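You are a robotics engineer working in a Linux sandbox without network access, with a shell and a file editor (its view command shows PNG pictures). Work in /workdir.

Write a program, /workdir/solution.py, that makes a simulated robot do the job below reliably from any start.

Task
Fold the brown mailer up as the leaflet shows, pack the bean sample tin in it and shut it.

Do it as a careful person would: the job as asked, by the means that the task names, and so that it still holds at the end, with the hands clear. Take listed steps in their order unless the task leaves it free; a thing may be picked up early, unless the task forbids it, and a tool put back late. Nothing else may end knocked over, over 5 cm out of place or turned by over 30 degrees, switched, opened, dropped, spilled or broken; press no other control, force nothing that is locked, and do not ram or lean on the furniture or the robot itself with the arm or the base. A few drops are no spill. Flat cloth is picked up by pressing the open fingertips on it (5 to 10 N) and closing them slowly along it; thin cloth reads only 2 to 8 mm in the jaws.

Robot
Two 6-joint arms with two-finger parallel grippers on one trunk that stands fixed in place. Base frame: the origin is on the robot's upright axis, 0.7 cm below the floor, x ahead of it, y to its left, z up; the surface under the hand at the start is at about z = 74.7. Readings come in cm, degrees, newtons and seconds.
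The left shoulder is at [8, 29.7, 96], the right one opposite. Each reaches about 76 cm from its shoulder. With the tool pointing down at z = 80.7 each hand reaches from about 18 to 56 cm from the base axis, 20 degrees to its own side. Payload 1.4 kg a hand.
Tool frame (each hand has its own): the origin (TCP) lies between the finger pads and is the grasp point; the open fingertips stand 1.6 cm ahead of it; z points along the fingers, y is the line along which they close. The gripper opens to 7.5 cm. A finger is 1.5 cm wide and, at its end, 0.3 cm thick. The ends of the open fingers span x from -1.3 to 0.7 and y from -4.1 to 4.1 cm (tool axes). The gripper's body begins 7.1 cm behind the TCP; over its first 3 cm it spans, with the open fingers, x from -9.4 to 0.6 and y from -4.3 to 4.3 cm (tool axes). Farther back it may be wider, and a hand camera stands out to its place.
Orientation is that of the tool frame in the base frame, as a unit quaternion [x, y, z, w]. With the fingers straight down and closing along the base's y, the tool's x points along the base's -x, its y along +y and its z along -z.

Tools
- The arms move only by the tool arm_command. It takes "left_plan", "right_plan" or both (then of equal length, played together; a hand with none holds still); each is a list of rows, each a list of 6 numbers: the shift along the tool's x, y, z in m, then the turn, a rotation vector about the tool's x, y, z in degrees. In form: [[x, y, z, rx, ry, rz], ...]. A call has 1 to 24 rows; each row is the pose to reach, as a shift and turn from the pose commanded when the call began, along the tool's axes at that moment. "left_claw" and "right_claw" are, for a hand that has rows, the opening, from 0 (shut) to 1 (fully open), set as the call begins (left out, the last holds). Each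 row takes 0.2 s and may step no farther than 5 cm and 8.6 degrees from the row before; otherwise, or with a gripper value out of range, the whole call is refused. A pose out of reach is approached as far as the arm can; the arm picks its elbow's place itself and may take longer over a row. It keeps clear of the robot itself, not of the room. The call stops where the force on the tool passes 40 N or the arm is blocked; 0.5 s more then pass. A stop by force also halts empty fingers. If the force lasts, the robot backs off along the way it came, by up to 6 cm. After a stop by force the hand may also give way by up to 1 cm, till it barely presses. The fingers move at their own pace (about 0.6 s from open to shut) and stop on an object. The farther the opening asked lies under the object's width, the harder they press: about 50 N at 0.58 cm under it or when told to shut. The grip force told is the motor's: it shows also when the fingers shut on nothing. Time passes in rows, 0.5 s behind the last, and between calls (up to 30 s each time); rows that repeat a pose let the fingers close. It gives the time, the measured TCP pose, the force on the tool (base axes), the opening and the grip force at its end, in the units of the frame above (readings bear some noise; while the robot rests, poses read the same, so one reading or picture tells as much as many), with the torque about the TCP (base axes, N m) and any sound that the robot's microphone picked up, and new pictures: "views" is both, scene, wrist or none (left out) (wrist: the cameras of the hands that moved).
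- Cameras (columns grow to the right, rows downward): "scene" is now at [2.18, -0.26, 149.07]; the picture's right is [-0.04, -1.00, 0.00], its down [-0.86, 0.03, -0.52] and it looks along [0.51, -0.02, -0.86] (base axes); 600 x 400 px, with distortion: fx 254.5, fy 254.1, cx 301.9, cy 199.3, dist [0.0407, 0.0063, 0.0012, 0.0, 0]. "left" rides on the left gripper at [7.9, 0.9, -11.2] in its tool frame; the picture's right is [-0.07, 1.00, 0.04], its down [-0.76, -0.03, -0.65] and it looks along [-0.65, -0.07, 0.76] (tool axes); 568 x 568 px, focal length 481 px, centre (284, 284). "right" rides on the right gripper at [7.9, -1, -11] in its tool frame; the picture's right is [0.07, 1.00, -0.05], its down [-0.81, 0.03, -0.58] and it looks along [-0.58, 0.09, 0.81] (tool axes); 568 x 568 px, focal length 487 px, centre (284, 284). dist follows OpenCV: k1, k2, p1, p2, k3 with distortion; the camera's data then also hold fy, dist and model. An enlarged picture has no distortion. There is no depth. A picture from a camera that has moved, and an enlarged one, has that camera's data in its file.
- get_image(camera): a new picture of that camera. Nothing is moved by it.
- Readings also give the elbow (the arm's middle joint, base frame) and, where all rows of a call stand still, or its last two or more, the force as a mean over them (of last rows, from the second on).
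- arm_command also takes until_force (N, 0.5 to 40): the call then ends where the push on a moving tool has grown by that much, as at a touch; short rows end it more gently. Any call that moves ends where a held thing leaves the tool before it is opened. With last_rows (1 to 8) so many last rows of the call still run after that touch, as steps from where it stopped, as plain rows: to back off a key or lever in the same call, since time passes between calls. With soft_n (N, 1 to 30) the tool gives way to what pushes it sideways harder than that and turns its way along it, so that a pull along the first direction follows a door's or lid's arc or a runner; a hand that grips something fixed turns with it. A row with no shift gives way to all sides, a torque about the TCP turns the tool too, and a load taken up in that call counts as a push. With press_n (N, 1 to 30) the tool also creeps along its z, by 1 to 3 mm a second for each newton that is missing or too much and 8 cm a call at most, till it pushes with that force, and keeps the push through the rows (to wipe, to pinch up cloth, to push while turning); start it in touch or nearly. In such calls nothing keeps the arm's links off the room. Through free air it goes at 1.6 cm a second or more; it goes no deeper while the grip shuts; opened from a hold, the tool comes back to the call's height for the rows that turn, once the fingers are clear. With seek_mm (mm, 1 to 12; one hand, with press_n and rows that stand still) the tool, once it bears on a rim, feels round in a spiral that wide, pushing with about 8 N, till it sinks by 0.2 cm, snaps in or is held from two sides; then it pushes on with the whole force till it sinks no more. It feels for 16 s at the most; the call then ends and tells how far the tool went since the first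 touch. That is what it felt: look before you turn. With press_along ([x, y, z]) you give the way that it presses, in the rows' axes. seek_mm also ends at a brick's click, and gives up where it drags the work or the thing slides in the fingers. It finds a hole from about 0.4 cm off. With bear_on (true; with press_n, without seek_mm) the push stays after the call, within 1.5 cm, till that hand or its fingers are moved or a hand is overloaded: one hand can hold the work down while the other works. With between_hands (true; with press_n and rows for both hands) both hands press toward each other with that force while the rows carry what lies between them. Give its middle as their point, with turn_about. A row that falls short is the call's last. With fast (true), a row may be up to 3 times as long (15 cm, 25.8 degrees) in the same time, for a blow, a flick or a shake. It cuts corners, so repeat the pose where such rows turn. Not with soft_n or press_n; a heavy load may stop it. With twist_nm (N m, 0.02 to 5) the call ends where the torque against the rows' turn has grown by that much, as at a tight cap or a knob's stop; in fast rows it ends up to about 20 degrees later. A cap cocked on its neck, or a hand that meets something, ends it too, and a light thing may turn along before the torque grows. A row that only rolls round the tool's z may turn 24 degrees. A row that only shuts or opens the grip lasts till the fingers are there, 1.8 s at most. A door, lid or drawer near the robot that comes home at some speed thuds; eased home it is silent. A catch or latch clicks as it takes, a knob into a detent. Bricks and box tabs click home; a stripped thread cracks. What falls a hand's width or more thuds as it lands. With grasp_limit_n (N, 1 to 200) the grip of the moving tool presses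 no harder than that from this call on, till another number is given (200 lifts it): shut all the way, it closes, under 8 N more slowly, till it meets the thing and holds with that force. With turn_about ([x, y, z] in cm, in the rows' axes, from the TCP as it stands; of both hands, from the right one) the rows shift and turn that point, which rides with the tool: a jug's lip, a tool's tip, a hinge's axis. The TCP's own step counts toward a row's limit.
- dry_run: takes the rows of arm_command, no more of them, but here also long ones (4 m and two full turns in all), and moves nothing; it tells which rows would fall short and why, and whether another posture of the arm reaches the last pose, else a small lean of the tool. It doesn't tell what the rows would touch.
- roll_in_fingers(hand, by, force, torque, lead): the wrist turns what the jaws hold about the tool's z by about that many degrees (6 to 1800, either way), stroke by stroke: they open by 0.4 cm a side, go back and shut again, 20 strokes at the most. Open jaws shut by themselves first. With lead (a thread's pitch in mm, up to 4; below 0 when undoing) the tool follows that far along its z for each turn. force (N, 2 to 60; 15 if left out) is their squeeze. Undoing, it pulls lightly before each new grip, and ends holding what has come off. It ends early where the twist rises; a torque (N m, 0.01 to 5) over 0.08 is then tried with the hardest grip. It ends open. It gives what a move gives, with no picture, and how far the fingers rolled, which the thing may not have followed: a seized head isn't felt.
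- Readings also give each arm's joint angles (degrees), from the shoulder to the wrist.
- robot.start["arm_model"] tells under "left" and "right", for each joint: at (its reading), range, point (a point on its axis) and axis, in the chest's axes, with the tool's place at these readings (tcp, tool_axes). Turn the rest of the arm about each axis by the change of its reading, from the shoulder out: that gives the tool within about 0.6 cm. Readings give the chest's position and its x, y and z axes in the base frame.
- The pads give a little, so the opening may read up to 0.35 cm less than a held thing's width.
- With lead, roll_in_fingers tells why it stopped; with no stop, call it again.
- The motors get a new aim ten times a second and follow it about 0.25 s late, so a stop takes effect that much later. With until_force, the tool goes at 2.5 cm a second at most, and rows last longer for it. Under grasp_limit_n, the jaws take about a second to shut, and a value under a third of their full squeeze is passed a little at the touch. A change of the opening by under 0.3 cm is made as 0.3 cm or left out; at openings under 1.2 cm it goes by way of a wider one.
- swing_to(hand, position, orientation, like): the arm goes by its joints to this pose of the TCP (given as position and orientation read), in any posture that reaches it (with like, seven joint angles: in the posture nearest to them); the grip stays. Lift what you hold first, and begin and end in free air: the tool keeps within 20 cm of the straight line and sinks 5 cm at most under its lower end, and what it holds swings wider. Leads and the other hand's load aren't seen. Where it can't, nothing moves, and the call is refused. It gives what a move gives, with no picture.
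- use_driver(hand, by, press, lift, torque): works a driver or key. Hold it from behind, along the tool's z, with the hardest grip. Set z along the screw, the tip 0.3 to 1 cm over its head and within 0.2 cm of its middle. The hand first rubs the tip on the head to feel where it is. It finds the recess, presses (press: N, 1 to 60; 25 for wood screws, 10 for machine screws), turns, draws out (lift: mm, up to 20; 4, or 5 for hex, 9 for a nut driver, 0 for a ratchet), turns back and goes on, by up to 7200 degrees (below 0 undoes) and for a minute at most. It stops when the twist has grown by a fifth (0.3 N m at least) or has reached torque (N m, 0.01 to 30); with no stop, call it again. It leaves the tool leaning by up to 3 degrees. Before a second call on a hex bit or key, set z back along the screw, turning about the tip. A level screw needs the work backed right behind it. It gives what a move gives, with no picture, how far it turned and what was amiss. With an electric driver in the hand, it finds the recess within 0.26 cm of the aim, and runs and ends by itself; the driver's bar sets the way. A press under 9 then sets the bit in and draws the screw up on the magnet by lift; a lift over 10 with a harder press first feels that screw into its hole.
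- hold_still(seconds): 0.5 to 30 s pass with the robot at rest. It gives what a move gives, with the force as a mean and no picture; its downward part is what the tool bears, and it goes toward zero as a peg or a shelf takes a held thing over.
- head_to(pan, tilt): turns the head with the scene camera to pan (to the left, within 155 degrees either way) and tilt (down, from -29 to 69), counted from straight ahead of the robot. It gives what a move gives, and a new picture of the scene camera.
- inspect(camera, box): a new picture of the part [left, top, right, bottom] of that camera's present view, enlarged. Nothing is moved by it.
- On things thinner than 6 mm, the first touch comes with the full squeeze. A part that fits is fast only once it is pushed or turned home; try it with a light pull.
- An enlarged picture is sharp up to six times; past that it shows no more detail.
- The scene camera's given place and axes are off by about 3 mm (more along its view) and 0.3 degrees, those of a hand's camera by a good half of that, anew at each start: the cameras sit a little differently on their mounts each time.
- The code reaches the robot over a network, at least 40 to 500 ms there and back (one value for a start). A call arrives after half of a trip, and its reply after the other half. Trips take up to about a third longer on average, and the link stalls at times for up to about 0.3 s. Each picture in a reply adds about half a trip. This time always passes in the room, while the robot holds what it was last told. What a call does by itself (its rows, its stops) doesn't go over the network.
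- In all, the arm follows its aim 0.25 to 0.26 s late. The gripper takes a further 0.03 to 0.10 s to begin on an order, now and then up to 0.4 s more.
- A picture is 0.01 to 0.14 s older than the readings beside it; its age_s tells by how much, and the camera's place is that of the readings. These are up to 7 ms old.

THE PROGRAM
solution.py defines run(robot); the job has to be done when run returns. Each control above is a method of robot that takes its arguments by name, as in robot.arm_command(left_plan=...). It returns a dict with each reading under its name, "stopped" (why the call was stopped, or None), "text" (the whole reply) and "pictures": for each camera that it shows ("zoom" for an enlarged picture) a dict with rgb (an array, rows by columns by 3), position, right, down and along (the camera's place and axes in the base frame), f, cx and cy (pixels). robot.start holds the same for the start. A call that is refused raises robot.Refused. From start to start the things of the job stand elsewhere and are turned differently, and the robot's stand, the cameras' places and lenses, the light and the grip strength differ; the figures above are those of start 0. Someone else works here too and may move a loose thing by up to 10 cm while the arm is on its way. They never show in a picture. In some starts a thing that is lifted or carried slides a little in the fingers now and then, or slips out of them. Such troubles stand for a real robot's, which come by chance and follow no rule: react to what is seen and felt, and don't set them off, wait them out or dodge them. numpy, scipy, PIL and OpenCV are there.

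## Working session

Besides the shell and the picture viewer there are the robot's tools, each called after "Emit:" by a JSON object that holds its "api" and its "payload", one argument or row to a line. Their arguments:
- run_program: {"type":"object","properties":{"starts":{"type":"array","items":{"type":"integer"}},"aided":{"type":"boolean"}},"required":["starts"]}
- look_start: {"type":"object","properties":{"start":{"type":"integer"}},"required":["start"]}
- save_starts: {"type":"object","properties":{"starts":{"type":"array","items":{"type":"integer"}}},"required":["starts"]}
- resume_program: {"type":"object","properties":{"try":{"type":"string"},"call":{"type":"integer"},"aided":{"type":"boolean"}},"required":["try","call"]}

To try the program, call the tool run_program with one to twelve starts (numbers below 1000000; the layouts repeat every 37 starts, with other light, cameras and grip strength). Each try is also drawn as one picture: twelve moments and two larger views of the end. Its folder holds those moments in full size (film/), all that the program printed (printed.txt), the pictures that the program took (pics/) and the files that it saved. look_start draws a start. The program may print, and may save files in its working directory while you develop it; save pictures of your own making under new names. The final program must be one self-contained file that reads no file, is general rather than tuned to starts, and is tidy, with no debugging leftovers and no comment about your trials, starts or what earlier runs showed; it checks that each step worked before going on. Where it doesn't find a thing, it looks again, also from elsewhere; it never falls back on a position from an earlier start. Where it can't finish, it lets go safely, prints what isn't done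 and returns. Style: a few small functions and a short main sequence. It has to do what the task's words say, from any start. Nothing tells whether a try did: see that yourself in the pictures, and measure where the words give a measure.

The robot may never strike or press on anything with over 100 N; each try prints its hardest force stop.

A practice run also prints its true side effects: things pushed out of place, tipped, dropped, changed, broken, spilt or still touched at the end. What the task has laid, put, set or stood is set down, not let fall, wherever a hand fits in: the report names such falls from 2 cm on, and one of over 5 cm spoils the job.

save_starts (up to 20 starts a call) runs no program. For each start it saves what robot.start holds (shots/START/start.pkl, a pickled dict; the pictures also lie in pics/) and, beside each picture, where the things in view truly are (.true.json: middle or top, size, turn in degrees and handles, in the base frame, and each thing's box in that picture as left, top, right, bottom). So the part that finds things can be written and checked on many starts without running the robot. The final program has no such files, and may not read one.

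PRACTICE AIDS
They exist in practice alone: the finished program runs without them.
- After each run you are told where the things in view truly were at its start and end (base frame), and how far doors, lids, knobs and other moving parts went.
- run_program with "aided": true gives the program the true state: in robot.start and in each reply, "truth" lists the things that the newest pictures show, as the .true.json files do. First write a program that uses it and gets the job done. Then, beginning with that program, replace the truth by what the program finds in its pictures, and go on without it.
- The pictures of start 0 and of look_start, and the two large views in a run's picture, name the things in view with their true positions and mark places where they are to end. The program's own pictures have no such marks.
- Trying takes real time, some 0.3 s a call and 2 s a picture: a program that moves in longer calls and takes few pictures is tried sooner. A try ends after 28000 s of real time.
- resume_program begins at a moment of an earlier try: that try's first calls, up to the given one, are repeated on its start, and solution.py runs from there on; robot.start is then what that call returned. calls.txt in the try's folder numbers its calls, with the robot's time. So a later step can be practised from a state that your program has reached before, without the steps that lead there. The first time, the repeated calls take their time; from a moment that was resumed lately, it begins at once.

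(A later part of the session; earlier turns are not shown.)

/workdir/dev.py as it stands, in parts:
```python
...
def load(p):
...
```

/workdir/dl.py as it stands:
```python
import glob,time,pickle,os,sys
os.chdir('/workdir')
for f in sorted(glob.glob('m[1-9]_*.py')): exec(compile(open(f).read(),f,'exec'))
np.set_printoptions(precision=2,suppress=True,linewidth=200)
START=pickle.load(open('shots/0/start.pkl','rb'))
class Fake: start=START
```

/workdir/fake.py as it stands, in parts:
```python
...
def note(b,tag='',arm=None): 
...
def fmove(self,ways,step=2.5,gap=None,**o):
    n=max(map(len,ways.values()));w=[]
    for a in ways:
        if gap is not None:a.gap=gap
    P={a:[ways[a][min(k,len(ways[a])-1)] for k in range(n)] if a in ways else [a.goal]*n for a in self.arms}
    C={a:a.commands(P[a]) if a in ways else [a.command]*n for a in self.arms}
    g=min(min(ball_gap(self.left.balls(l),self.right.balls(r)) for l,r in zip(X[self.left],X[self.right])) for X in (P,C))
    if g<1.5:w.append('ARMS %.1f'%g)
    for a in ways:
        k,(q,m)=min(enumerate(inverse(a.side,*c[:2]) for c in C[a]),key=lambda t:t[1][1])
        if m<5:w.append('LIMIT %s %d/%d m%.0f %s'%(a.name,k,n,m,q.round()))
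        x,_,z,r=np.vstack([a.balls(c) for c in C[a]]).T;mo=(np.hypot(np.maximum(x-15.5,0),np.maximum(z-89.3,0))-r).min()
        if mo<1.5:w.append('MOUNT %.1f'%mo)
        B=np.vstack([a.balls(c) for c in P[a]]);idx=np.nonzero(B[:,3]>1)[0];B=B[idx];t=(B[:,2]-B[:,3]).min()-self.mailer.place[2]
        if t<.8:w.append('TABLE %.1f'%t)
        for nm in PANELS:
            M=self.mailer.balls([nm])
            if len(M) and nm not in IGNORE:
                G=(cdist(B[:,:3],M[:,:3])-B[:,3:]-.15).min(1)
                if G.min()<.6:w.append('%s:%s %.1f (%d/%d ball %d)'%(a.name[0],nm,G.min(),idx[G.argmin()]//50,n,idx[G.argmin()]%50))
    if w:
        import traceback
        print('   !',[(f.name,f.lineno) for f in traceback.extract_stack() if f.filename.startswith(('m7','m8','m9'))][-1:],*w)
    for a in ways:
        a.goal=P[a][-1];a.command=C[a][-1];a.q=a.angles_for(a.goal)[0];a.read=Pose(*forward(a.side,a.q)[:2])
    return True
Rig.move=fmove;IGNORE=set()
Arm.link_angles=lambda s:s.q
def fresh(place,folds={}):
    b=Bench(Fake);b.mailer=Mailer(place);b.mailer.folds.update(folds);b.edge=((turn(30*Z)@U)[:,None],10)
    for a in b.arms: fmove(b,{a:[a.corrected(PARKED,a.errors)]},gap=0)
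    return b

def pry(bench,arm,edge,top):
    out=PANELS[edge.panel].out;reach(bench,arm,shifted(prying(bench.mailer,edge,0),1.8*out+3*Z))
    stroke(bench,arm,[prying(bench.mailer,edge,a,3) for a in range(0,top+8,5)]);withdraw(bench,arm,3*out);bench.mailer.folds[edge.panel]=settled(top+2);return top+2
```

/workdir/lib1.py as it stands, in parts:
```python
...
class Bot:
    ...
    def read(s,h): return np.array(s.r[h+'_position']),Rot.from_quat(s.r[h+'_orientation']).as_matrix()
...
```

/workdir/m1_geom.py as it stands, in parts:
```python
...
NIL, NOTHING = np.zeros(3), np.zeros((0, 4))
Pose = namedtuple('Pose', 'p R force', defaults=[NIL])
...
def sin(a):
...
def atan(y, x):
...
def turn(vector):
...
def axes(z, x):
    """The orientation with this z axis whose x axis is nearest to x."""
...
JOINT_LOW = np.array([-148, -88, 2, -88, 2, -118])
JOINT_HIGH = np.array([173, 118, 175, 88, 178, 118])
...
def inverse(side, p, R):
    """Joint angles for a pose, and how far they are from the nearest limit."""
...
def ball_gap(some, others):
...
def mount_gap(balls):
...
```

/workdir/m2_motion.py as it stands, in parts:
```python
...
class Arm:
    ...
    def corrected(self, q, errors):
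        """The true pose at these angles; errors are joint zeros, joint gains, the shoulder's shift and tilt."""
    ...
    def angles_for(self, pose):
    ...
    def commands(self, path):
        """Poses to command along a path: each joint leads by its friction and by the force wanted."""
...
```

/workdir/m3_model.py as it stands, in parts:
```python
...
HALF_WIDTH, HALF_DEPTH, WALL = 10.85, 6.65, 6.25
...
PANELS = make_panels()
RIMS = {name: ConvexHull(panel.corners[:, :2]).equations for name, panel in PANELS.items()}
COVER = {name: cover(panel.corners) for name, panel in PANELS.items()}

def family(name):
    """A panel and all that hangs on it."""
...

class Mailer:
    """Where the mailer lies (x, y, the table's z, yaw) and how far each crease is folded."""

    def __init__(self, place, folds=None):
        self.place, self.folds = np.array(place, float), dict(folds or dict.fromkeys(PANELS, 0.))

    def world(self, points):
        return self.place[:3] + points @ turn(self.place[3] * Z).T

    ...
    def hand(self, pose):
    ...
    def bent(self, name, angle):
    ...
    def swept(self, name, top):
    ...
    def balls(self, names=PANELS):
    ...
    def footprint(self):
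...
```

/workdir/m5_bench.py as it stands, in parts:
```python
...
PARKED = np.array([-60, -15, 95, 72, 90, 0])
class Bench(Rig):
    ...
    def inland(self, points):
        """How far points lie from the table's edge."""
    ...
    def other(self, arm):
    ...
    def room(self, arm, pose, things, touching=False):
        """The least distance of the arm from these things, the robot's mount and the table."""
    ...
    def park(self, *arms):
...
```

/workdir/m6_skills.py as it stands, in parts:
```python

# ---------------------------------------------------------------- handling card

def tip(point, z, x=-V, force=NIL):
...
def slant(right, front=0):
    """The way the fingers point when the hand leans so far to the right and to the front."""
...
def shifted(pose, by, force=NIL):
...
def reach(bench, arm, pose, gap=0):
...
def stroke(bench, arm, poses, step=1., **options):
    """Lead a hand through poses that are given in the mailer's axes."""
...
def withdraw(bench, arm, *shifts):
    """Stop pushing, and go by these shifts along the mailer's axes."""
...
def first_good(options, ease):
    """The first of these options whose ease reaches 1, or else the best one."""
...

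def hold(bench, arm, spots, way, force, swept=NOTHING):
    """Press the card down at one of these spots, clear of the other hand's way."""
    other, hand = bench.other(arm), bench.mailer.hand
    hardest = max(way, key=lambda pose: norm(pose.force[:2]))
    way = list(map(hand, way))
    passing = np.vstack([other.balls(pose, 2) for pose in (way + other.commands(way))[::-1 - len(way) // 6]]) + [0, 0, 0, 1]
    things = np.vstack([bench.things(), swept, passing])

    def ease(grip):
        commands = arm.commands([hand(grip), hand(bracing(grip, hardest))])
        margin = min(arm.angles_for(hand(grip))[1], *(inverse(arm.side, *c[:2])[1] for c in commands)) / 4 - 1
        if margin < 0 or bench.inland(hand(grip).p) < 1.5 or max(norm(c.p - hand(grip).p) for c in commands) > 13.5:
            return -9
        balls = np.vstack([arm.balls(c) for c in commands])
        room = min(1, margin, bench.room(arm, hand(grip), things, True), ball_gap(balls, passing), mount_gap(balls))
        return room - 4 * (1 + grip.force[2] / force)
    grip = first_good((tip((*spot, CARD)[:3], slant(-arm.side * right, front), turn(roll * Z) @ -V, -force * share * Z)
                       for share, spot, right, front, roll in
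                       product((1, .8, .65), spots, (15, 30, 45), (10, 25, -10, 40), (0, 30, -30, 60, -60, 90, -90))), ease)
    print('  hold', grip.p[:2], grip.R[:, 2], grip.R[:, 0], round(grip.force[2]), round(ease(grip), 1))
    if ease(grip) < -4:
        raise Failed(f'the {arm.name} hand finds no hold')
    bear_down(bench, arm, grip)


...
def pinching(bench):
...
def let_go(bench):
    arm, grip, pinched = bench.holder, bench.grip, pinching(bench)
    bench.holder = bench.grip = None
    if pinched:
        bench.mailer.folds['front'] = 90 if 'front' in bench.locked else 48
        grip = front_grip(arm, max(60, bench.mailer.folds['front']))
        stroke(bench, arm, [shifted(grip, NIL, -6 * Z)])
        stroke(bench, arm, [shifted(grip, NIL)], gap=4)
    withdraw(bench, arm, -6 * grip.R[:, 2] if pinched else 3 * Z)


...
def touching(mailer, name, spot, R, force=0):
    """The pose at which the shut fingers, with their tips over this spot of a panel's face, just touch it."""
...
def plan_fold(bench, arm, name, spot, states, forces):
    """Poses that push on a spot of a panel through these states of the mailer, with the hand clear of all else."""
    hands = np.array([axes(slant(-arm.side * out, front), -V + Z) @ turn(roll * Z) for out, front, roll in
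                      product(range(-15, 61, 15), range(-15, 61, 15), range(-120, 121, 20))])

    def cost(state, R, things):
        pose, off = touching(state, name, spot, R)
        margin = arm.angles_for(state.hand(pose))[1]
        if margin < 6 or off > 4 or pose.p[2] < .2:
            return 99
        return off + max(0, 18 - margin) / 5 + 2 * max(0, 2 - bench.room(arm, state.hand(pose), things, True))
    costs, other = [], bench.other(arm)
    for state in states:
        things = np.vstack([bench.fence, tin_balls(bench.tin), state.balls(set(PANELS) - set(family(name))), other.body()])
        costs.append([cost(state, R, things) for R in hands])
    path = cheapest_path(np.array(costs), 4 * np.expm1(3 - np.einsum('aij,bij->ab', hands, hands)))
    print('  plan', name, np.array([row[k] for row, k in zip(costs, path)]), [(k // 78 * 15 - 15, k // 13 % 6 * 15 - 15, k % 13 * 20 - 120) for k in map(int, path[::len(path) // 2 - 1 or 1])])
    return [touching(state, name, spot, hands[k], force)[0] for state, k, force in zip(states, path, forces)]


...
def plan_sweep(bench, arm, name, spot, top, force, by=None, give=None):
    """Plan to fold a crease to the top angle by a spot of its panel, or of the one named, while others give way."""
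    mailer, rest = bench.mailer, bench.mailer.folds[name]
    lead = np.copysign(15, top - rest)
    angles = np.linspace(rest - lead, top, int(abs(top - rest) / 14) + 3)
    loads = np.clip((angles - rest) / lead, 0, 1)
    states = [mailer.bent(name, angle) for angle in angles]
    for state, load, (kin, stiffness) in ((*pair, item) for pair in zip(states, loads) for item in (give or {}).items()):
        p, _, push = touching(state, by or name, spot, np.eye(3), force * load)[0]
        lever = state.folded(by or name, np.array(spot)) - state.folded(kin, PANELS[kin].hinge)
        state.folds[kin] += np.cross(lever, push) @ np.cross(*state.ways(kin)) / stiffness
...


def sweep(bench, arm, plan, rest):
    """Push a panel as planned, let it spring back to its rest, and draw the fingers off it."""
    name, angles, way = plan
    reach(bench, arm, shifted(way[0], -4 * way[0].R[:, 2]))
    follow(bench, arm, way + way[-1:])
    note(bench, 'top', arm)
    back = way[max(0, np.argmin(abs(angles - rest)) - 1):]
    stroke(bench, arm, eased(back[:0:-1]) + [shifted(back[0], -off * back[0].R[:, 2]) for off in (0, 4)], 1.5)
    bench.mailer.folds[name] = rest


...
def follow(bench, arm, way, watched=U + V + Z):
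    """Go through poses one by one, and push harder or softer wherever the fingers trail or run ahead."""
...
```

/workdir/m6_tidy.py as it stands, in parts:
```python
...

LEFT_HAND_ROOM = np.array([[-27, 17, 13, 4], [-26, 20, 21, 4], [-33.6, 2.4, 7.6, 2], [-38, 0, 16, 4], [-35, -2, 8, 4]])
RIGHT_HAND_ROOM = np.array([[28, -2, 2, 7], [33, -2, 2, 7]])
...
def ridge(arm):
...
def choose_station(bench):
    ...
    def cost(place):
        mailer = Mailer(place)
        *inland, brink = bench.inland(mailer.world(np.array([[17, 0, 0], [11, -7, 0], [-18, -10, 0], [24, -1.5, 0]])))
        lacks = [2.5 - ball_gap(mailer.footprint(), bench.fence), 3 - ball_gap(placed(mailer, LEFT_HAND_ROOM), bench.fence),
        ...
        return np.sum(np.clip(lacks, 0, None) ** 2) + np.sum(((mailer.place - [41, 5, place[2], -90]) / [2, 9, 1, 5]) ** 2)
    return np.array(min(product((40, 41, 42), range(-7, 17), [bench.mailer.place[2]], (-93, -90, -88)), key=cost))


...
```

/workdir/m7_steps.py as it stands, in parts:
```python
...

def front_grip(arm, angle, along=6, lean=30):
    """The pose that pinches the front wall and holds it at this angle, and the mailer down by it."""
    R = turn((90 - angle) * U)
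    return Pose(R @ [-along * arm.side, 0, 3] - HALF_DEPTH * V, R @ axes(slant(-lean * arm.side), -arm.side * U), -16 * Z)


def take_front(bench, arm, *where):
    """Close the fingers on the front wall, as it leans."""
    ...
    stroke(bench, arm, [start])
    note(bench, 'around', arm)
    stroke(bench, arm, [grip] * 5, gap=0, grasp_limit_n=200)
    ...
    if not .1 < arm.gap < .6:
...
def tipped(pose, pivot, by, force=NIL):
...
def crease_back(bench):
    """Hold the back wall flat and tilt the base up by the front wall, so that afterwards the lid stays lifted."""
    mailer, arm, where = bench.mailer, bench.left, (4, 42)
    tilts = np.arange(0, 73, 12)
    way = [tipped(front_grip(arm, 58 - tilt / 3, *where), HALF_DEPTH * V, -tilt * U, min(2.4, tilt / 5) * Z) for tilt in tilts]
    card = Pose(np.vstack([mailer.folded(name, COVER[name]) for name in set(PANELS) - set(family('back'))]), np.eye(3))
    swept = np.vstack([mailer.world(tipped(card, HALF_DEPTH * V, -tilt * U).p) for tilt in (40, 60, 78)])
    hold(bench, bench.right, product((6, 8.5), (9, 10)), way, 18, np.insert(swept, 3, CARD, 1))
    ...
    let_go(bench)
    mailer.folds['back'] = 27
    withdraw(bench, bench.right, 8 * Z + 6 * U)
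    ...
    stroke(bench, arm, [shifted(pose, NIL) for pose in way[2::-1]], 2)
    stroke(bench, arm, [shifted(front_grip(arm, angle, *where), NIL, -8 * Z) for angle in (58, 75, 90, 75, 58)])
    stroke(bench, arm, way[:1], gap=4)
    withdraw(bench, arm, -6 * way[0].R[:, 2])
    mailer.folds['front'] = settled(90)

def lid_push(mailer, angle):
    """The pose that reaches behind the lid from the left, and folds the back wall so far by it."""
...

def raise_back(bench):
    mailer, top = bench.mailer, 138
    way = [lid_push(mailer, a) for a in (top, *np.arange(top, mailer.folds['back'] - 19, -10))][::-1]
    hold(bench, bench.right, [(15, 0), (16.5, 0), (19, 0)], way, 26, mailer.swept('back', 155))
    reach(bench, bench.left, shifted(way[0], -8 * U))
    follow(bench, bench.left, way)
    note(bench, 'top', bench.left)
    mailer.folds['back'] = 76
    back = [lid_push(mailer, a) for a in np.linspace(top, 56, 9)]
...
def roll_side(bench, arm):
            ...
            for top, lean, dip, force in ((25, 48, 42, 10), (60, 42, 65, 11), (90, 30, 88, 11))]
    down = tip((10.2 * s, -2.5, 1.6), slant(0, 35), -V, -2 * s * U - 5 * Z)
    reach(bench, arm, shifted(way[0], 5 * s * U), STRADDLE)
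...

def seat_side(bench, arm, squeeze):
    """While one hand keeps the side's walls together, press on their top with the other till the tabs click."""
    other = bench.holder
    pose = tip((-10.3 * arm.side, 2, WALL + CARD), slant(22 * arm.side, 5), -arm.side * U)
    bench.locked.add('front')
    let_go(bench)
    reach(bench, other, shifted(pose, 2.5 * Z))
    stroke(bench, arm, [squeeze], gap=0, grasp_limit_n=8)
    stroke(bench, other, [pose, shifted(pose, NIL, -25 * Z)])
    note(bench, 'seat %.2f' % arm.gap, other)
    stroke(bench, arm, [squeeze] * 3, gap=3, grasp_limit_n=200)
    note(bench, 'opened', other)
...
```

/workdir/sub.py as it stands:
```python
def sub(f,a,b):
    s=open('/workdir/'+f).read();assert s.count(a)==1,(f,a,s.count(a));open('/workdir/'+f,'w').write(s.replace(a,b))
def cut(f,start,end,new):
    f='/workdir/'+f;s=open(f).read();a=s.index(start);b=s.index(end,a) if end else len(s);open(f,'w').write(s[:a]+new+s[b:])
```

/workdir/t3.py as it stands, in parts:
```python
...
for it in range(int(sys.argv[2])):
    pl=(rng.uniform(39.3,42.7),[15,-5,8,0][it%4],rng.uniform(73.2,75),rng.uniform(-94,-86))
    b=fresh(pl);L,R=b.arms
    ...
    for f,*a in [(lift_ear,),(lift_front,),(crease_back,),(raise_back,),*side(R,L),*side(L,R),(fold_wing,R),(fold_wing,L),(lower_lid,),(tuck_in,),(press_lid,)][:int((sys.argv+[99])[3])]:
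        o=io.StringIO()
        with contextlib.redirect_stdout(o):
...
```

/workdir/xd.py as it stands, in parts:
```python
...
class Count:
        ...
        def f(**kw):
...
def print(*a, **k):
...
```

```bash
cd /workdir && head -c 1200 t2.py; python3 -c "
import pickle
d=pickle.load(open('lay2.pkl','rb'));print(type(d),len(d));x=d[0];print([ (type(y).__name__, getattr(y,'shape',None)) for y in x] if not isinstance(x,dict) else x.keys())"; grep -n "def map_table" -A42 m4_vision.py
```

```text
exec(open('/workdir/fake.py').read())
LAY=pickle.load(open('lay2.pkl','rb'));L1=pickle.load(open('lay.pkl','rb'))
for s in (1,3,6,9,12,16,17,18): LAY[s]=(*L1[s][:3],NOTHING)
BOX={n:90 for n in PANELS if n.split()[-1] in ('front','back','ear','outer','top','inner')}
_s=slide
def slide(b,ways):
    _s(b,ways)
    if len(ways)==1: b.tin=np.r_[list(ways.values())[0][-1].p[:2],b.tin[2:]]
for s in (map(int,sys.argv[1:]) if len(sys.argv)>1 else LAY):
    pl,tin,e,fe=LAY[s];t=time.time()
    b=fresh(pl);b.tin=tin;b.edge=e;b.fence=fe;st=choose_station(b);m=Mailer(st)
    print(s,st,'lid %.1f hand %.1f brink %.1f'%(ball_gap(m.footprint(),fe),ball_gap(placed(m,LEFT_HAND_ROOM),fe),b.inland(m.world(np.array([24,-1.5,0])))),'%.0fs'%(time.time()-t))
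    keep_out = np.vstack([*(Mailer(place).footprint()[::2] for place in blank_path(b, st, b.fence)[2:]),Mailer(st).footprint() + [0, 0, 0, 1.5], placed(Mailer(st), RIGHT_HAND_ROOM)])
    try:
        if ball_gap(tin_balls(b.tin),keep_out)<-.5: slide_tin(b,keep_out)
        for k in range(5):
            if norm(b.mailer.place-st)<.5:break
            P=blank_path(b,st,b.things());drag_blank(b,st);b.mailer=Mailer(P[abs(P[:,3]-P[0,3])<42][-1])
        b<class 'dict'> 8
[('ndarray', (4,)), ('ndarray', (4,)), ('tuple', None), ('ndarray', (246, 4))]
141:def map_table(pic, mailer):
142-    """The table's front and right edges (inward normals and offsets), and balls that fence off the leaflet."""
143-    red = redness(from_above(pic, mailer.place[2]))
144-    distance = blank_distance(mailer.local(PLAN))
145-    table, card = np.percentile(red[abs(distance - 4) < 2], 40), np.median(red[distance < -1])
146-    green = cv2.morphologyEx(np.uint8(red < .75 * table + .25 * card), cv2.MORPH_OPEN, np.ones((7, 7)))
147-    _, labels = cv2.connectedComponents(green | np.uint8(distance < 2))
148-    top = (labels == np.median(labels[distance < 0])) & (green > 0)
149-    points = PLAN[top]
150-
151-    def support(way):
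152-        return np.sum((points @ way < (points @ way).min() + 1) & (points[:, 0] > MOUNT_SHADOW + 2))
153-    inward = max((turn(angle * Z) @ U for angle in np.arange(-35, 80, .5)), key=support)
154-    offset = (points @ inward).min() - .5
155-    normals = np.column_stack([inward, np.cross(Z, inward)])
156-    strange = np.uint8(~top & (distance > 2) & (PLAN @ inward > offset + 35) & (PLAN[..., 0] > MOUNT_SHADOW))
157-    strange = cv2.morphologyEx(strange, cv2.MORPH_OPEN, cv2.getStructuringElement(cv2.MORPH_ELLIPSE, (17, 17)))
158-    rim = PLAN[abs(signed_distance(strange > 0) + 6) < .5][::3]
159-    fence = [np.column_stack([rim + .5 * h * unit(rim) + (mailer.place[2] + h) * Z, np.full(len(rim), 3.2)])
160-             for h in range(1, 27, 5)]
161-    return (normals, (points @ normals).min(0) - .5), np.vstack(fence)
162-
163-
164-def fit_blank(pic, place, height_spread):
165-    rays = outline_rays(pic) @ camera_axes(pic).T
166-
167-    def misfit(x):
168-        return outline_misfit(Mailer(x[:4]), pic['position'], rays) - x[4]
169-    found = fit(misfit, np.r_[place, 0], np.array([5, 5, height_spread, 15, .05]), (1.5, .5, .15))
170-    return found[:4], np.sum(abs(misfit(found)) < .2)
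171-
172-
173-def take_view(arm, mailer, pic):
174-    """What is needed of a hand camera's picture: the joint angles, and the eye and rays in the hand's axes."""
175-    p, R, _ = arm.read
176-    return arm.link_angles(), R.T @ (pic['position'] - p), outline_rays(pic) @ camera_axes(pic).T @ R, mailer
177-
178-
179-def camera_mount(arm, q, errors):
180-    p, R, _ = arm.corrected(q, errors)
181-    return Pose(p + R @ errors[18:21], R @ turn(errors[21:]))
182-
183-
```

```bash
cd /workdir && cat > e.py <<'E'
exec(open('/workdir/dl.py').read())
LAY=pickle.load(open('lay2.pkl','rb'));L1=pickle.load(open('lay.pkl','rb'))
for s in range(20):
    try: pl,tin,e=(LAY[s] if s in LAY else L1[s])[:3]
    except Exception as x: print(s,'-');continue
    n=np.array(e[0]).reshape(3,-1)[:,0];d=np.ravel(e[1])[0]
    def ymin(u,v,m,x=41,yaw=-90): 
        return next((y for y in range(-20,30) if Mailer([x,y,0,yaw]).world(np.array([u,v,0.]))@n-d>=m),99)
    o=''
    if s in LAY:
        fe=LAY[s][3];ok=[y for y in range(-20,25) if ball_gap(Mailer([41,y,pl[2],-90]).footprint(),fe)>2];o='lid ok %s..%s'%(ok[0],ok[-1]) if ok else 'never'
    print(s,'n%.0f d%.0f'%(atan(n[1],n[0]),d),'corner',ymin(11,-7,0),'side',ymin(11,0,2),'hold',ymin(15,0,2.5),'| x43',ymin(11,-7,0,43),o)
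E
python3 e.py
```

```text
0 n-7 d24 corner -20 side -20 hold -20 | x43 -20 lid ok -20..24
1 n48 d22 corner 10 side 7 hold 11 | x43 8 
2 n58 d17 corner 10 side 8 hold 13 | x43 9 lid ok -20..24
3 n30 d17 corner -13 side -20 hold -16 | x43 -16 
4 n44 d11 corner -7 side -12 hold -7 | x43 -10 lid ok -20..12
5 n40 d12 corner -10 side -15 hold -10 | x43 -12 lid ok -20..8
6 n37 d20 corner -1 side -7 hold -2 | x43 -3 
7 n12 d13 corner -20 side -20 hold -20 | x43 -20 
8 n36 d14 corner -10 side -17 hold -12 | x43 -13 lid ok -20..0
9 n48 d13 corner -1 side -4 hold 0 | x43 -2 
10 n78 d-1 corner 4 side 5 hold 9 | x43 4 
11 n51 d13 corner 1 side -2 hold 3 | x43 0 lid ok -20..21
12 n36 d20 corner -1 side -8 hold -3 | x43 -4 
13 n32 d17 corner -9 side -17 hold -12 | x43 -12 lid ok -20..-5
14 n58 d11 corner 3 side 1 hold 5 | x43 2 lid ok -20..17
15 n13 d24 corner -20 side -20 hold -20 | x43 -20 
16 n59 d15 corner 9 side 7 hold 11 | x43 7 
17 n47 d13 corner -2 side -6 hold -1 | x43 -4 
18 n38 d17 corner -5 side -10 hold -5 | x43 -7 
19 n48 d-3 corner -20 side -20 hold -20 | x43 -20 
```

```bash
cd /workdir && cat > e.py <<'E'
from sub import *
sub('m3_model.py',"RIMS = {name: ConvexHull(panel.corners[:, :2]).equations for name, panel in PANELS.items()}\n","")
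sub('m3_model.py','''class Mailer:''','''RIMS = {name: ConvexHull(np.vstack([PANELS[kin].corners[:, :2] for kin in family(name)])).equations for name in PANELS}


class Mailer:''')
cut('m6_skills.py',"    lead = np.copysign(15, top - rest)","    states = [","""    radius = (spot - PANELS[name].hinge) @ PANELS[name].out
    way = np.sign(top - rest)
    angles = np.linspace(rest - way * (4 + 60 / radius), top, int(abs(top - rest) / 14) + 3)
    loads = np.clip(way * (angles - rest) / (12 + .8 * max(0, rest)), 0, 1)
""")
sub('m6_skills.py',"off > 4 or","off > 5 or")
sub('m6_skills.py',"-4 * way[0].R[:, 2]))","-7 * way[0].R[:, 2]))\n    stroke(bench, arm, way[:1], 1.5)")
sub('m6_skills.py',"follow(bench, arm, way + way[-1:])","follow(bench, arm, way[1:] + way[-1:])")
sub('m6_skills.py',"for off in (0, 4)]","for off in (0, 7)]")
cut('m7_steps.py','def lid_push(','# ------','''def raise_back(bench):
    arm = bench.right if bench.mailer.place[1] < 2 or bench.inland(bench.mailer.world(15 * U)) < 2.5 else bench.left
    plan = plan_sweep(bench, arm, 'back', (-7.5 * arm.side, 19, 0), 138, 2.7, 'lid', {'lid': 2.5})
    hold(bench, bench.other(arm), [(u * arm.side, 0) for u in (15, 16.5, 19)], plan.way, 26, bench.mailer.swept('back', 155))
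    sweep(bench, arm, plan, 72)


''')
cut('m7_steps.py','def seat_side(',None,'''def seat_side(bench, arm, squeeze):
    """While one hand keeps the side's walls together, press on their top with the other till the tabs click."""
    bench.locked.add('front')
    let_go(bench)
    stroke(bench, arm, [squeeze], gap=0, grasp_limit_n=10)
    hold(bench, bench.other(arm), [ridge(arm) + v * V + .15 * arm.side * U for v in (2.5, 3.5)], [squeeze], 24)
    note(bench, 'seat %.2f' % arm.gap, bench.holder)
    stroke(bench, arm, [squeeze] * 3, gap=2.2, grasp_limit_n=200)
    note(bench, 'opened', bench.holder)
    withdraw(bench, arm, -7 * squeeze.R[:, 2])
''')
sub('m7_steps.py',"down = tip((10.2 * s, -2.5, 1.6), slant(0, 35)","down = tip((10.2 * s, -1.8, 2), slant(0, 36)")
cut('m6_tidy.py',"        *inland, brink","    return np.array(min(","""        inland = bench.inland(mailer.world(np.array([[12, 0, 0], [9, -5, 0], [-18, -10, 0]])))
        lacks = [2.5 - ball_gap(mailer.footprint(), bench.fence), 3 - min(inland)]
        return np.sum(np.clip(lacks, 0, None) ** 2) + np.sum(((mailer.place - [41, 2, place[2], -90]) / [2, 7, 1, 5]) ** 2)
""")
cut('m6_tidy.py',"LEFT_HAND_ROOM =","RIGHT_HAND","")
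cut('fake.py',"    if g<1.5:w.append","    for a in ways:\n        a.goal","""    import traceback
    at=[(f.name,f.lineno) for f in traceback.extract_stack() if f.filename.startswith(('m7','m8','m9'))][-1:]
    def warn(k,v,lim):
        if v<lim:
            k=(STEP[0],k);WARN[k]=min(WARN.get(k,(9,)),(round(float(v),1),at and at[0][1]))
    warn('ARMS',g,1.2)
    for a in ways:
        k,(q,m)=min(enumerate(inverse(a.side,*c[:2]) for c in C[a]),key=lambda t:t[1][1])
        warn('LIM'+a.name[0]+(str(1+np.argmin(np.minimum(q-JOINT_LOW,JOINT_HIGH-q))) if q[2]>40 else 'far'),m,4)
        warn('MOUNT',mount_gap(np.vstack([a.balls(c) for c in C[a]]))+1.5,1.3)
        B=np.vstack([a.balls(c) for c in P[a]]);B=B[B[:,3]>1]
        warn('TABLE',(B[:,2]-B[:,3]).min()-self.mailer.place[2],.3)
        for nm in PANELS:
            M=self.mailer.balls([nm])
            if len(M) and nm not in IGNORE and not (a is self.holder and nm=='front'): warn(a.name[0]+':'+nm,(cdist(B[:,:3],M[:,:3])-B[:,3:]-.15).min(),0)
""")
sub('fake.py',"TAG=[]","WARN={};STEP=['']")
cut('t3.py',"        o=io.StringIO()",None,"""        o=io.StringIO();WARN.clear();IGNORE.clear()
        IGNORE.update({'lift_front':['left front ear'],'raise_back':family('lid'),'roll_side':family('left outer')+family('right outer'),'fold_ear':[a and '%s %s ear'%(a[0].name,a[-1])]}.get(f.__name__,[]))
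        with contextlib.redirect_stdout(o):
            try:
                f(b,*a)
                b.park(*[x for x in b.arms if x is not b.holder])
                if b.holder and not pinching(b): let_go(b);b.park(*b.arms)
            except Failed as e: WARN['',str(e)]=(0,0)
        w=' '.join('%s %s@%s'%(k[1],*v) for k,v in WARN.items())
        if f.__name__ in os.environ.get('V',''): w+=re.sub(r'\\s+',' ',o.getvalue()).replace('0.','.').replace('. ',' ').replace(', ',',')
        if w: print(f.__name__,a[0].name[0] if a else '',w)
""")
sub('t3.py',"[15,-5,8,0]","[10,-5,5,0]")
E
python3 e.py; V=raise_back,roll_side python3 t3.py 1 4 14
```

```text
== [ 41.   10.   74.9 -92.8]
crease_back  LIMl3 -0.5@55
raise_back  the left hand finds no free way 0@0 plan lid [99 99 99 99 99 1.1 .4 .3 .3 .2] [(30,0,20),(30,0,20),(30,0,20)] hold [19 .] [-.3 .2 -1 ] [- -1 -.2] -26 1.0 
fold_ear r TABLE -5.9@110
fold_ear r MOUNT 0.9@110
roll_side r r:right front ear -0.7@163 ARMS -0.6@176 hold [1.3 3.5] [ .7 -.2 -.7] [-.1 -1 .1] -24 .3 
fold_ear l LIMlfar 0.0@110 TABLE -19.1@110
roll_side l l:left front ear -0.7@163 the right hand finds no hold 0@0 hold [-1.3 2.5] [-.5 .4 -.8] [ .7 -.3 -.6] -16 -5.8 
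== [ 40.   -5.   74.6 -92.5]
raise_back  the right hand finds no free way 0@0 plan lid [99 99 99 4.9 2.2 1.2 .5 .4 .4 .3] [(60,0,20),(60,0,0),(45,0,-20)] hold [-16.5  ] [ .7 .2 -.7] [-.2 -.9 -.4] -26 1.0 
pinch_front l ARMS -5.9@58 LIMrfar -1.0@56 MOUNT 0.2@56 the right hand finds no free way 0@0
fold_ear r the right hand finds no free way 0@0
fold_ear r the right hand finds no free way 0@0
raise_side r the right hand finds no free way 0@0
roll_side r ARMS -5.0@153 LIMrfar -1.0@153 MOUNT 0.2@153 r:front -0.9@153 r:left front ear -1.1@153 the right hand finds no free way 0@0
pinch_front r the right hand finds no free way 0@0
fold_ear l ARMS -3.8@110 TABLE -5.9@110 LIMr6 -33.0@110 the right hand finds no free way 0@0
fold_ear l ARMS -2.5@110 LIMr6 -33.2@110 l:left back ear -0.1@110 the right hand finds no free way 0@0
raise_side l LIMr6 -39.3@124 ARMS -1.2@126 the right hand finds no free way 0@0
roll_side l ARMS -5.9@174 LIMr6 -39.3@154 l:left front ear -0.7@163 the right hand finds no free way 0@0 hold [-1.3 3.5] [-.5 -.2 -.9] [ .5 -.9 -.1] -24 -.3 
== [ 41.4   5.   74.7 -91.3]
crease_back  LIMl3 -1.3@55 MOUNT 1.0@56
raise_back  the left hand finds no free way 0@0 plan lid [99 99 99 99 3.8 .8 .4 .4 .3 .3] [(60,0,20),(60,0,20),(45,0,40)] hold [16.5  ] [-.7 .2 -.7] [-.4 -.9 .1] -26 1.0 
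fold_ear r TABLE -5.9@110
fold_ear r MOUNT 0.9@110
roll_side r r:right front ear -0.7@163 hold [1.3 3.5] [ .7 -.2 -.7] [-.1 -1 .1] -16 -.6 
fold_ear l the left hand finds no free way 0@0
fold_ear l MOUNT -0.6@110
roll_side l l:left front ear -0.7@163 ARMS 0.4@176 LIMrfar 3.4@[] hold [-1.3 3.5] [-.7 -.2 -.7] [-.2 -.9 .4] -16 -1.1 
== [ 39.7   0.   74.5 -92.5]
crease_back  LIMl3 0.7@55 MOUNT 0.5@55
raise_back  the right hand finds no free way 0@0 plan lid [99 99 99 6.1 2.1 .8 .3 .3 .2 .2] [(60,0,-40),(60,0,-40),(45,-15,-40)] hold [-16.5  ] [ .7 .2 -.7] [-.2 -.9 -.4] -26 1.0 
pinch_front l ARMS -5.4@103 LIMrfar -0.4@56 MOUNT -0.1@56 r:front -0.8@56 the right hand finds no free way 0@0
fold_ear r the right hand finds no free way 0@0
fold_ear r the right hand finds no free way 0@0
raise_side r the right hand finds no free way 0@0
roll_side r ARMS -5.4@153 LIMrfar -0.4@153 MOUNT -0.1@153 r:front -1.0@153 the right hand finds no free way 0@0
pinch_front r the right hand finds no free way 0@0
fold_ear l ARMS -5.2@110 TABLE -5.9@110 l:left wing -0.1@110 LIMrfar -28.7@110 the right hand finds no free way 0@0
fold_ear l ARMS -2.3@110 MOUNT 0.9@110 LIMrfar -28.9@110 l:left back ear -1.3@110 the right hand finds no free way 0@0
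raise_side l ARMS -2.2@126 LIMr6 -35.0@124 the right hand finds no free way 0@0
roll_side l ARMS -6.6@163 LIMr6 -35.1@154 LIMrfar -28.0@158 l:left front ear -0.7@163 the right hand finds no free way 0@0 hold [-1.3 3.5] [-.7 -.2 -.7] [ .6 -.7 -.4] -19 -1.1 
```

```bash
cd /workdir && cat > e.py <<'E'
exec(open('/workdir/fake.py').read())
for y in (2,10):
  b=fresh((41,y,74,-90));L=b.left
  for spot in ((-7.5,19,0),(-12,19.5,0),(-13,21,0)):
    o=''
    for ang in (15,28,42,56,70,85):
        st=b.mailer.bent('back',ang);best=(99,)
        for out,f,roll in product(range(15,76,15),range(-15,46,15),range(-120,121,20)):
            R=axes(slant(-out,f),-V+Z)@turn(roll*Z);p,off=touching(st,'lid',spot,R)
            if p.p[2]>.3 and L.angles_for(st.hand(p))[1]>8 and b.room(L,st.hand(p),NOTHING,True)>1: best=min(best,(round(float(off),1),out,f,roll))
        o+=str(best).replace(' ','')
    print(y,spot[:2],o)
E
python3 e.py
```

```text
2 (-7.5, 19) (99,)(99,)(7.9,60,15,40)(5.5,75,15,40)(1.4,75,0,20)(0.9,75,0,40)
2 (-12, 19.5) (99,)(2.1,75,15,40)(1.9,75,15,20)(1.6,75,0,-60)(1.1,75,0,0)(0.7,75,0,40)
2 (-13, 21) (99,)(1.7,75,15,40)(1.2,75,15,0)(1.1,75,0,-80)(0.9,75,0,-20)(0.6,75,0,40)
10 (-7.5, 19) (99,)(99,)(9.6,60,30,60)(5.5,75,15,40)(5.7,75,15,-20)(1.3,60,0,40)
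10 (-12, 19.5) (99,)(4.5,60,30,40)(1.9,75,15,20)(1.8,75,15,0)(1.7,60,0,-60)(0.9,45,0,20)
10 (-13, 21) (99,)(2.2,75,30,40)(1.2,75,15,0)(1.2,75,15,0)(1.1,75,15,20)(0.8,45,0,20)
```

```bash
cd /workdir && cat > e.py <<'E'
from sub import *
sub('m6_skills.py',"product(range(-15, 61, 15), range(-15, 61, 15), range(-120, 121, 20))","product(range(-15, 76, 15), range(-15, 61, 15), range(-120, 121, 20))")
sub('m6_skills.py','def hold(bench','''def leeway(bench, arm, way):
    """How freely the arm can be led through these poses: 1 is ample, 0 is at a limit."""
    return min(min(inverse(arm.side, *c[:2])[1] / 7, mount_gap(arm.balls(c)) / 1.5)
               for c in arm.commands(list(map(bench.mailer.hand, way))))


def hold(bench''')
sub('m7_steps.py',"(-7.5 * arm.side, 19, 0)","(-12 * arm.side, 19.5, 0)")
cut('m7_steps.py','def take_front(','    note(bench, \'around\'','''def to_front(bench, arm, lean):
    """The way to the front wall, as it leans: above it, with the open fingers round it, and pinching it."""
    rest = bench.mailer.folds['front']
    angle = np.clip(rest + 18, 60, 90)
    grip = shifted(front_grip(arm, angle, lean), NIL)
    around = shifted(grip, max(0, WALL * sin(angle - rest) - 1.3) * turn((90 - angle) * U) @ -V)
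    return [shifted(around, -3.5 * grip.R[:, 2] + 2 * Z + V), shifted(around, -3.5 * grip.R[:, 2]), around, grip]


def take_front(bench, arm, lean=30):
    above, *down, grip = to_front(bench, arm, lean)
    reach(bench, arm, above, 5)
    stroke(bench, arm, down)
''')
sub('m7_steps.py',"def front_grip(arm, angle, along=6, lean=30)","def front_grip(arm, angle, lean=30)")
sub('m7_steps.py',"[-along * arm.side, 0, 3]","[(lean / 9 - 9) * arm.side, 0, 3]")
cut('m7_steps.py',"    mailer, arm, where =","    card = Pose(","""    def tilting(lean):
        return [tipped(front_grip(arm, 60 - tilt / 2.2, lean), HALF_DEPTH * V, -tilt * U, min(2.4, tilt / 5) * Z)
                for tilt in range(0, 85, 12)]
    mailer, arm = bench.mailer, bench.left
    lean = first_good((30, 38, 22, 45, 14), lambda lean: leeway(bench, arm, to_front(bench, arm, lean) + tilting(lean)))
    way = tilting(lean)
""")
sub('m7_steps.py',"(40, 60, 78)","(50, 70, 88)")
sub('m7_steps.py',"take_front(bench, arm, *where)","take_front(bench, arm, lean)")
sub('m7_steps.py',"front_grip(arm, angle, *where), NIL, -8 * Z) for angle in (58, 75, 90, 75, 58)","front_grip(arm, angle, lean), NIL, -8 * Z) for angle in (60, 75, 90, 75, 60)")
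sub('m7_steps.py',"withdraw(bench, arm, -6 * way[0].R[:, 2])","withdraw(bench, arm, -3.5 * way[0].R[:, 2], 3 * Z + V)")
sub('m7_steps.py',"mailer.folds['back'] = 27","mailer.folds['back'] = 33")
sub('m6_skills.py',"withdraw(bench, arm, -6 * grip.R[:, 2] if pinched else 3 * Z)","withdraw(bench, arm, -3.5 * pinched * grip.R[:, 2], 3 * Z)")
sub('m7_steps.py',"down = tip((10.2 * s, -1.8, 2), slant(0, 36)","down = tip((10.2 * s, -1.8, 2.4), slant(0, 38)")
sub('t3.py',"WARN['',str(e)]=(0,0)","WARN['',str(e)]=(0,0);b.holder=b.grip=None;[fmove(b,{x:[x.corrected(PARKED,x.errors)]}) for x in b.arms]")
sub('t3.py',"family('left outer')+family('right outer')","family('left outer')+family('right outer')+family('front')[1:]")
E
python3 e.py; V=raise_back,roll_side python3 t3.py 1 4 14
```

```text
== [ 41.   10.   74.9 -92.8]
crease_back  LIMl4 -2.4@87
raise_back  TABLE -0.2@103 plan lid [7.7 2.5 2.5 2.1 1.8 1.5 .5 .4 .3 .2] [(75,30,40),(60,15,20),(30,0,0)] hold [19 .] [-.3 .2 -1 ] [- -1 -.2] -26 1.0 
fold_ear r MOUNT 0.9@118Traceback (most recent call last):
  File "/workdir/t3.py", line 28, in <module>
    if b.holder and not pinching(b): let_go(b);b.park(*b.arms)
                                     ~~~~~~^^^
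  File "m6_skills.py", line 100, in let_go
    withdraw(bench, arm, -3.5 * pinched * grip.R[:, 2], 3 * Z)
    ~~~~~~~~^^^^^^^^^^^^^^^^^^^^^^^^^^^^^^^^^^^^^^^^^^^^^^^^^^
  File "m6_skills.py", line 38, in withdraw
    stroke(bench, arm, [shifted(now, by) for by in np.cumsum([NIL, *shifts], 0)], 1.5)
    ~~~~~~^^^^^^^^^^^^^^^^^^^^^^^^^^^^^^^^^^^^^^^^^^^^^^^^^^^^^^^^^^^^^^^^^^^^^^^^^^^^
  File "/workdir/t3.py", line 13, in stroke
    _st(b,arm,poses,*a,**k)
    ~~~^^^^^^^^^^^^^^^^^^^^
  File "m6_skills.py", line 31, in stroke
    if not bench.move({arm: list(map(bench.mailer.hand, way)) for arm, way in ways.items()}, step, **options):
           ~~~~~~~~~~^^^^^^^^^^^^^^^^^^^^^^^^^^^^^^^^^^^^^^^^^^^^^^^^^^^^^^^^^^^^^^^^^^^^^^^^^^^^^^^^^^^^^^^^
  File "<string>", line 30, in fmove
  File "<string>", line 20, in warn
TypeError: '<' not supported between instances of 'list' and 'int'
```

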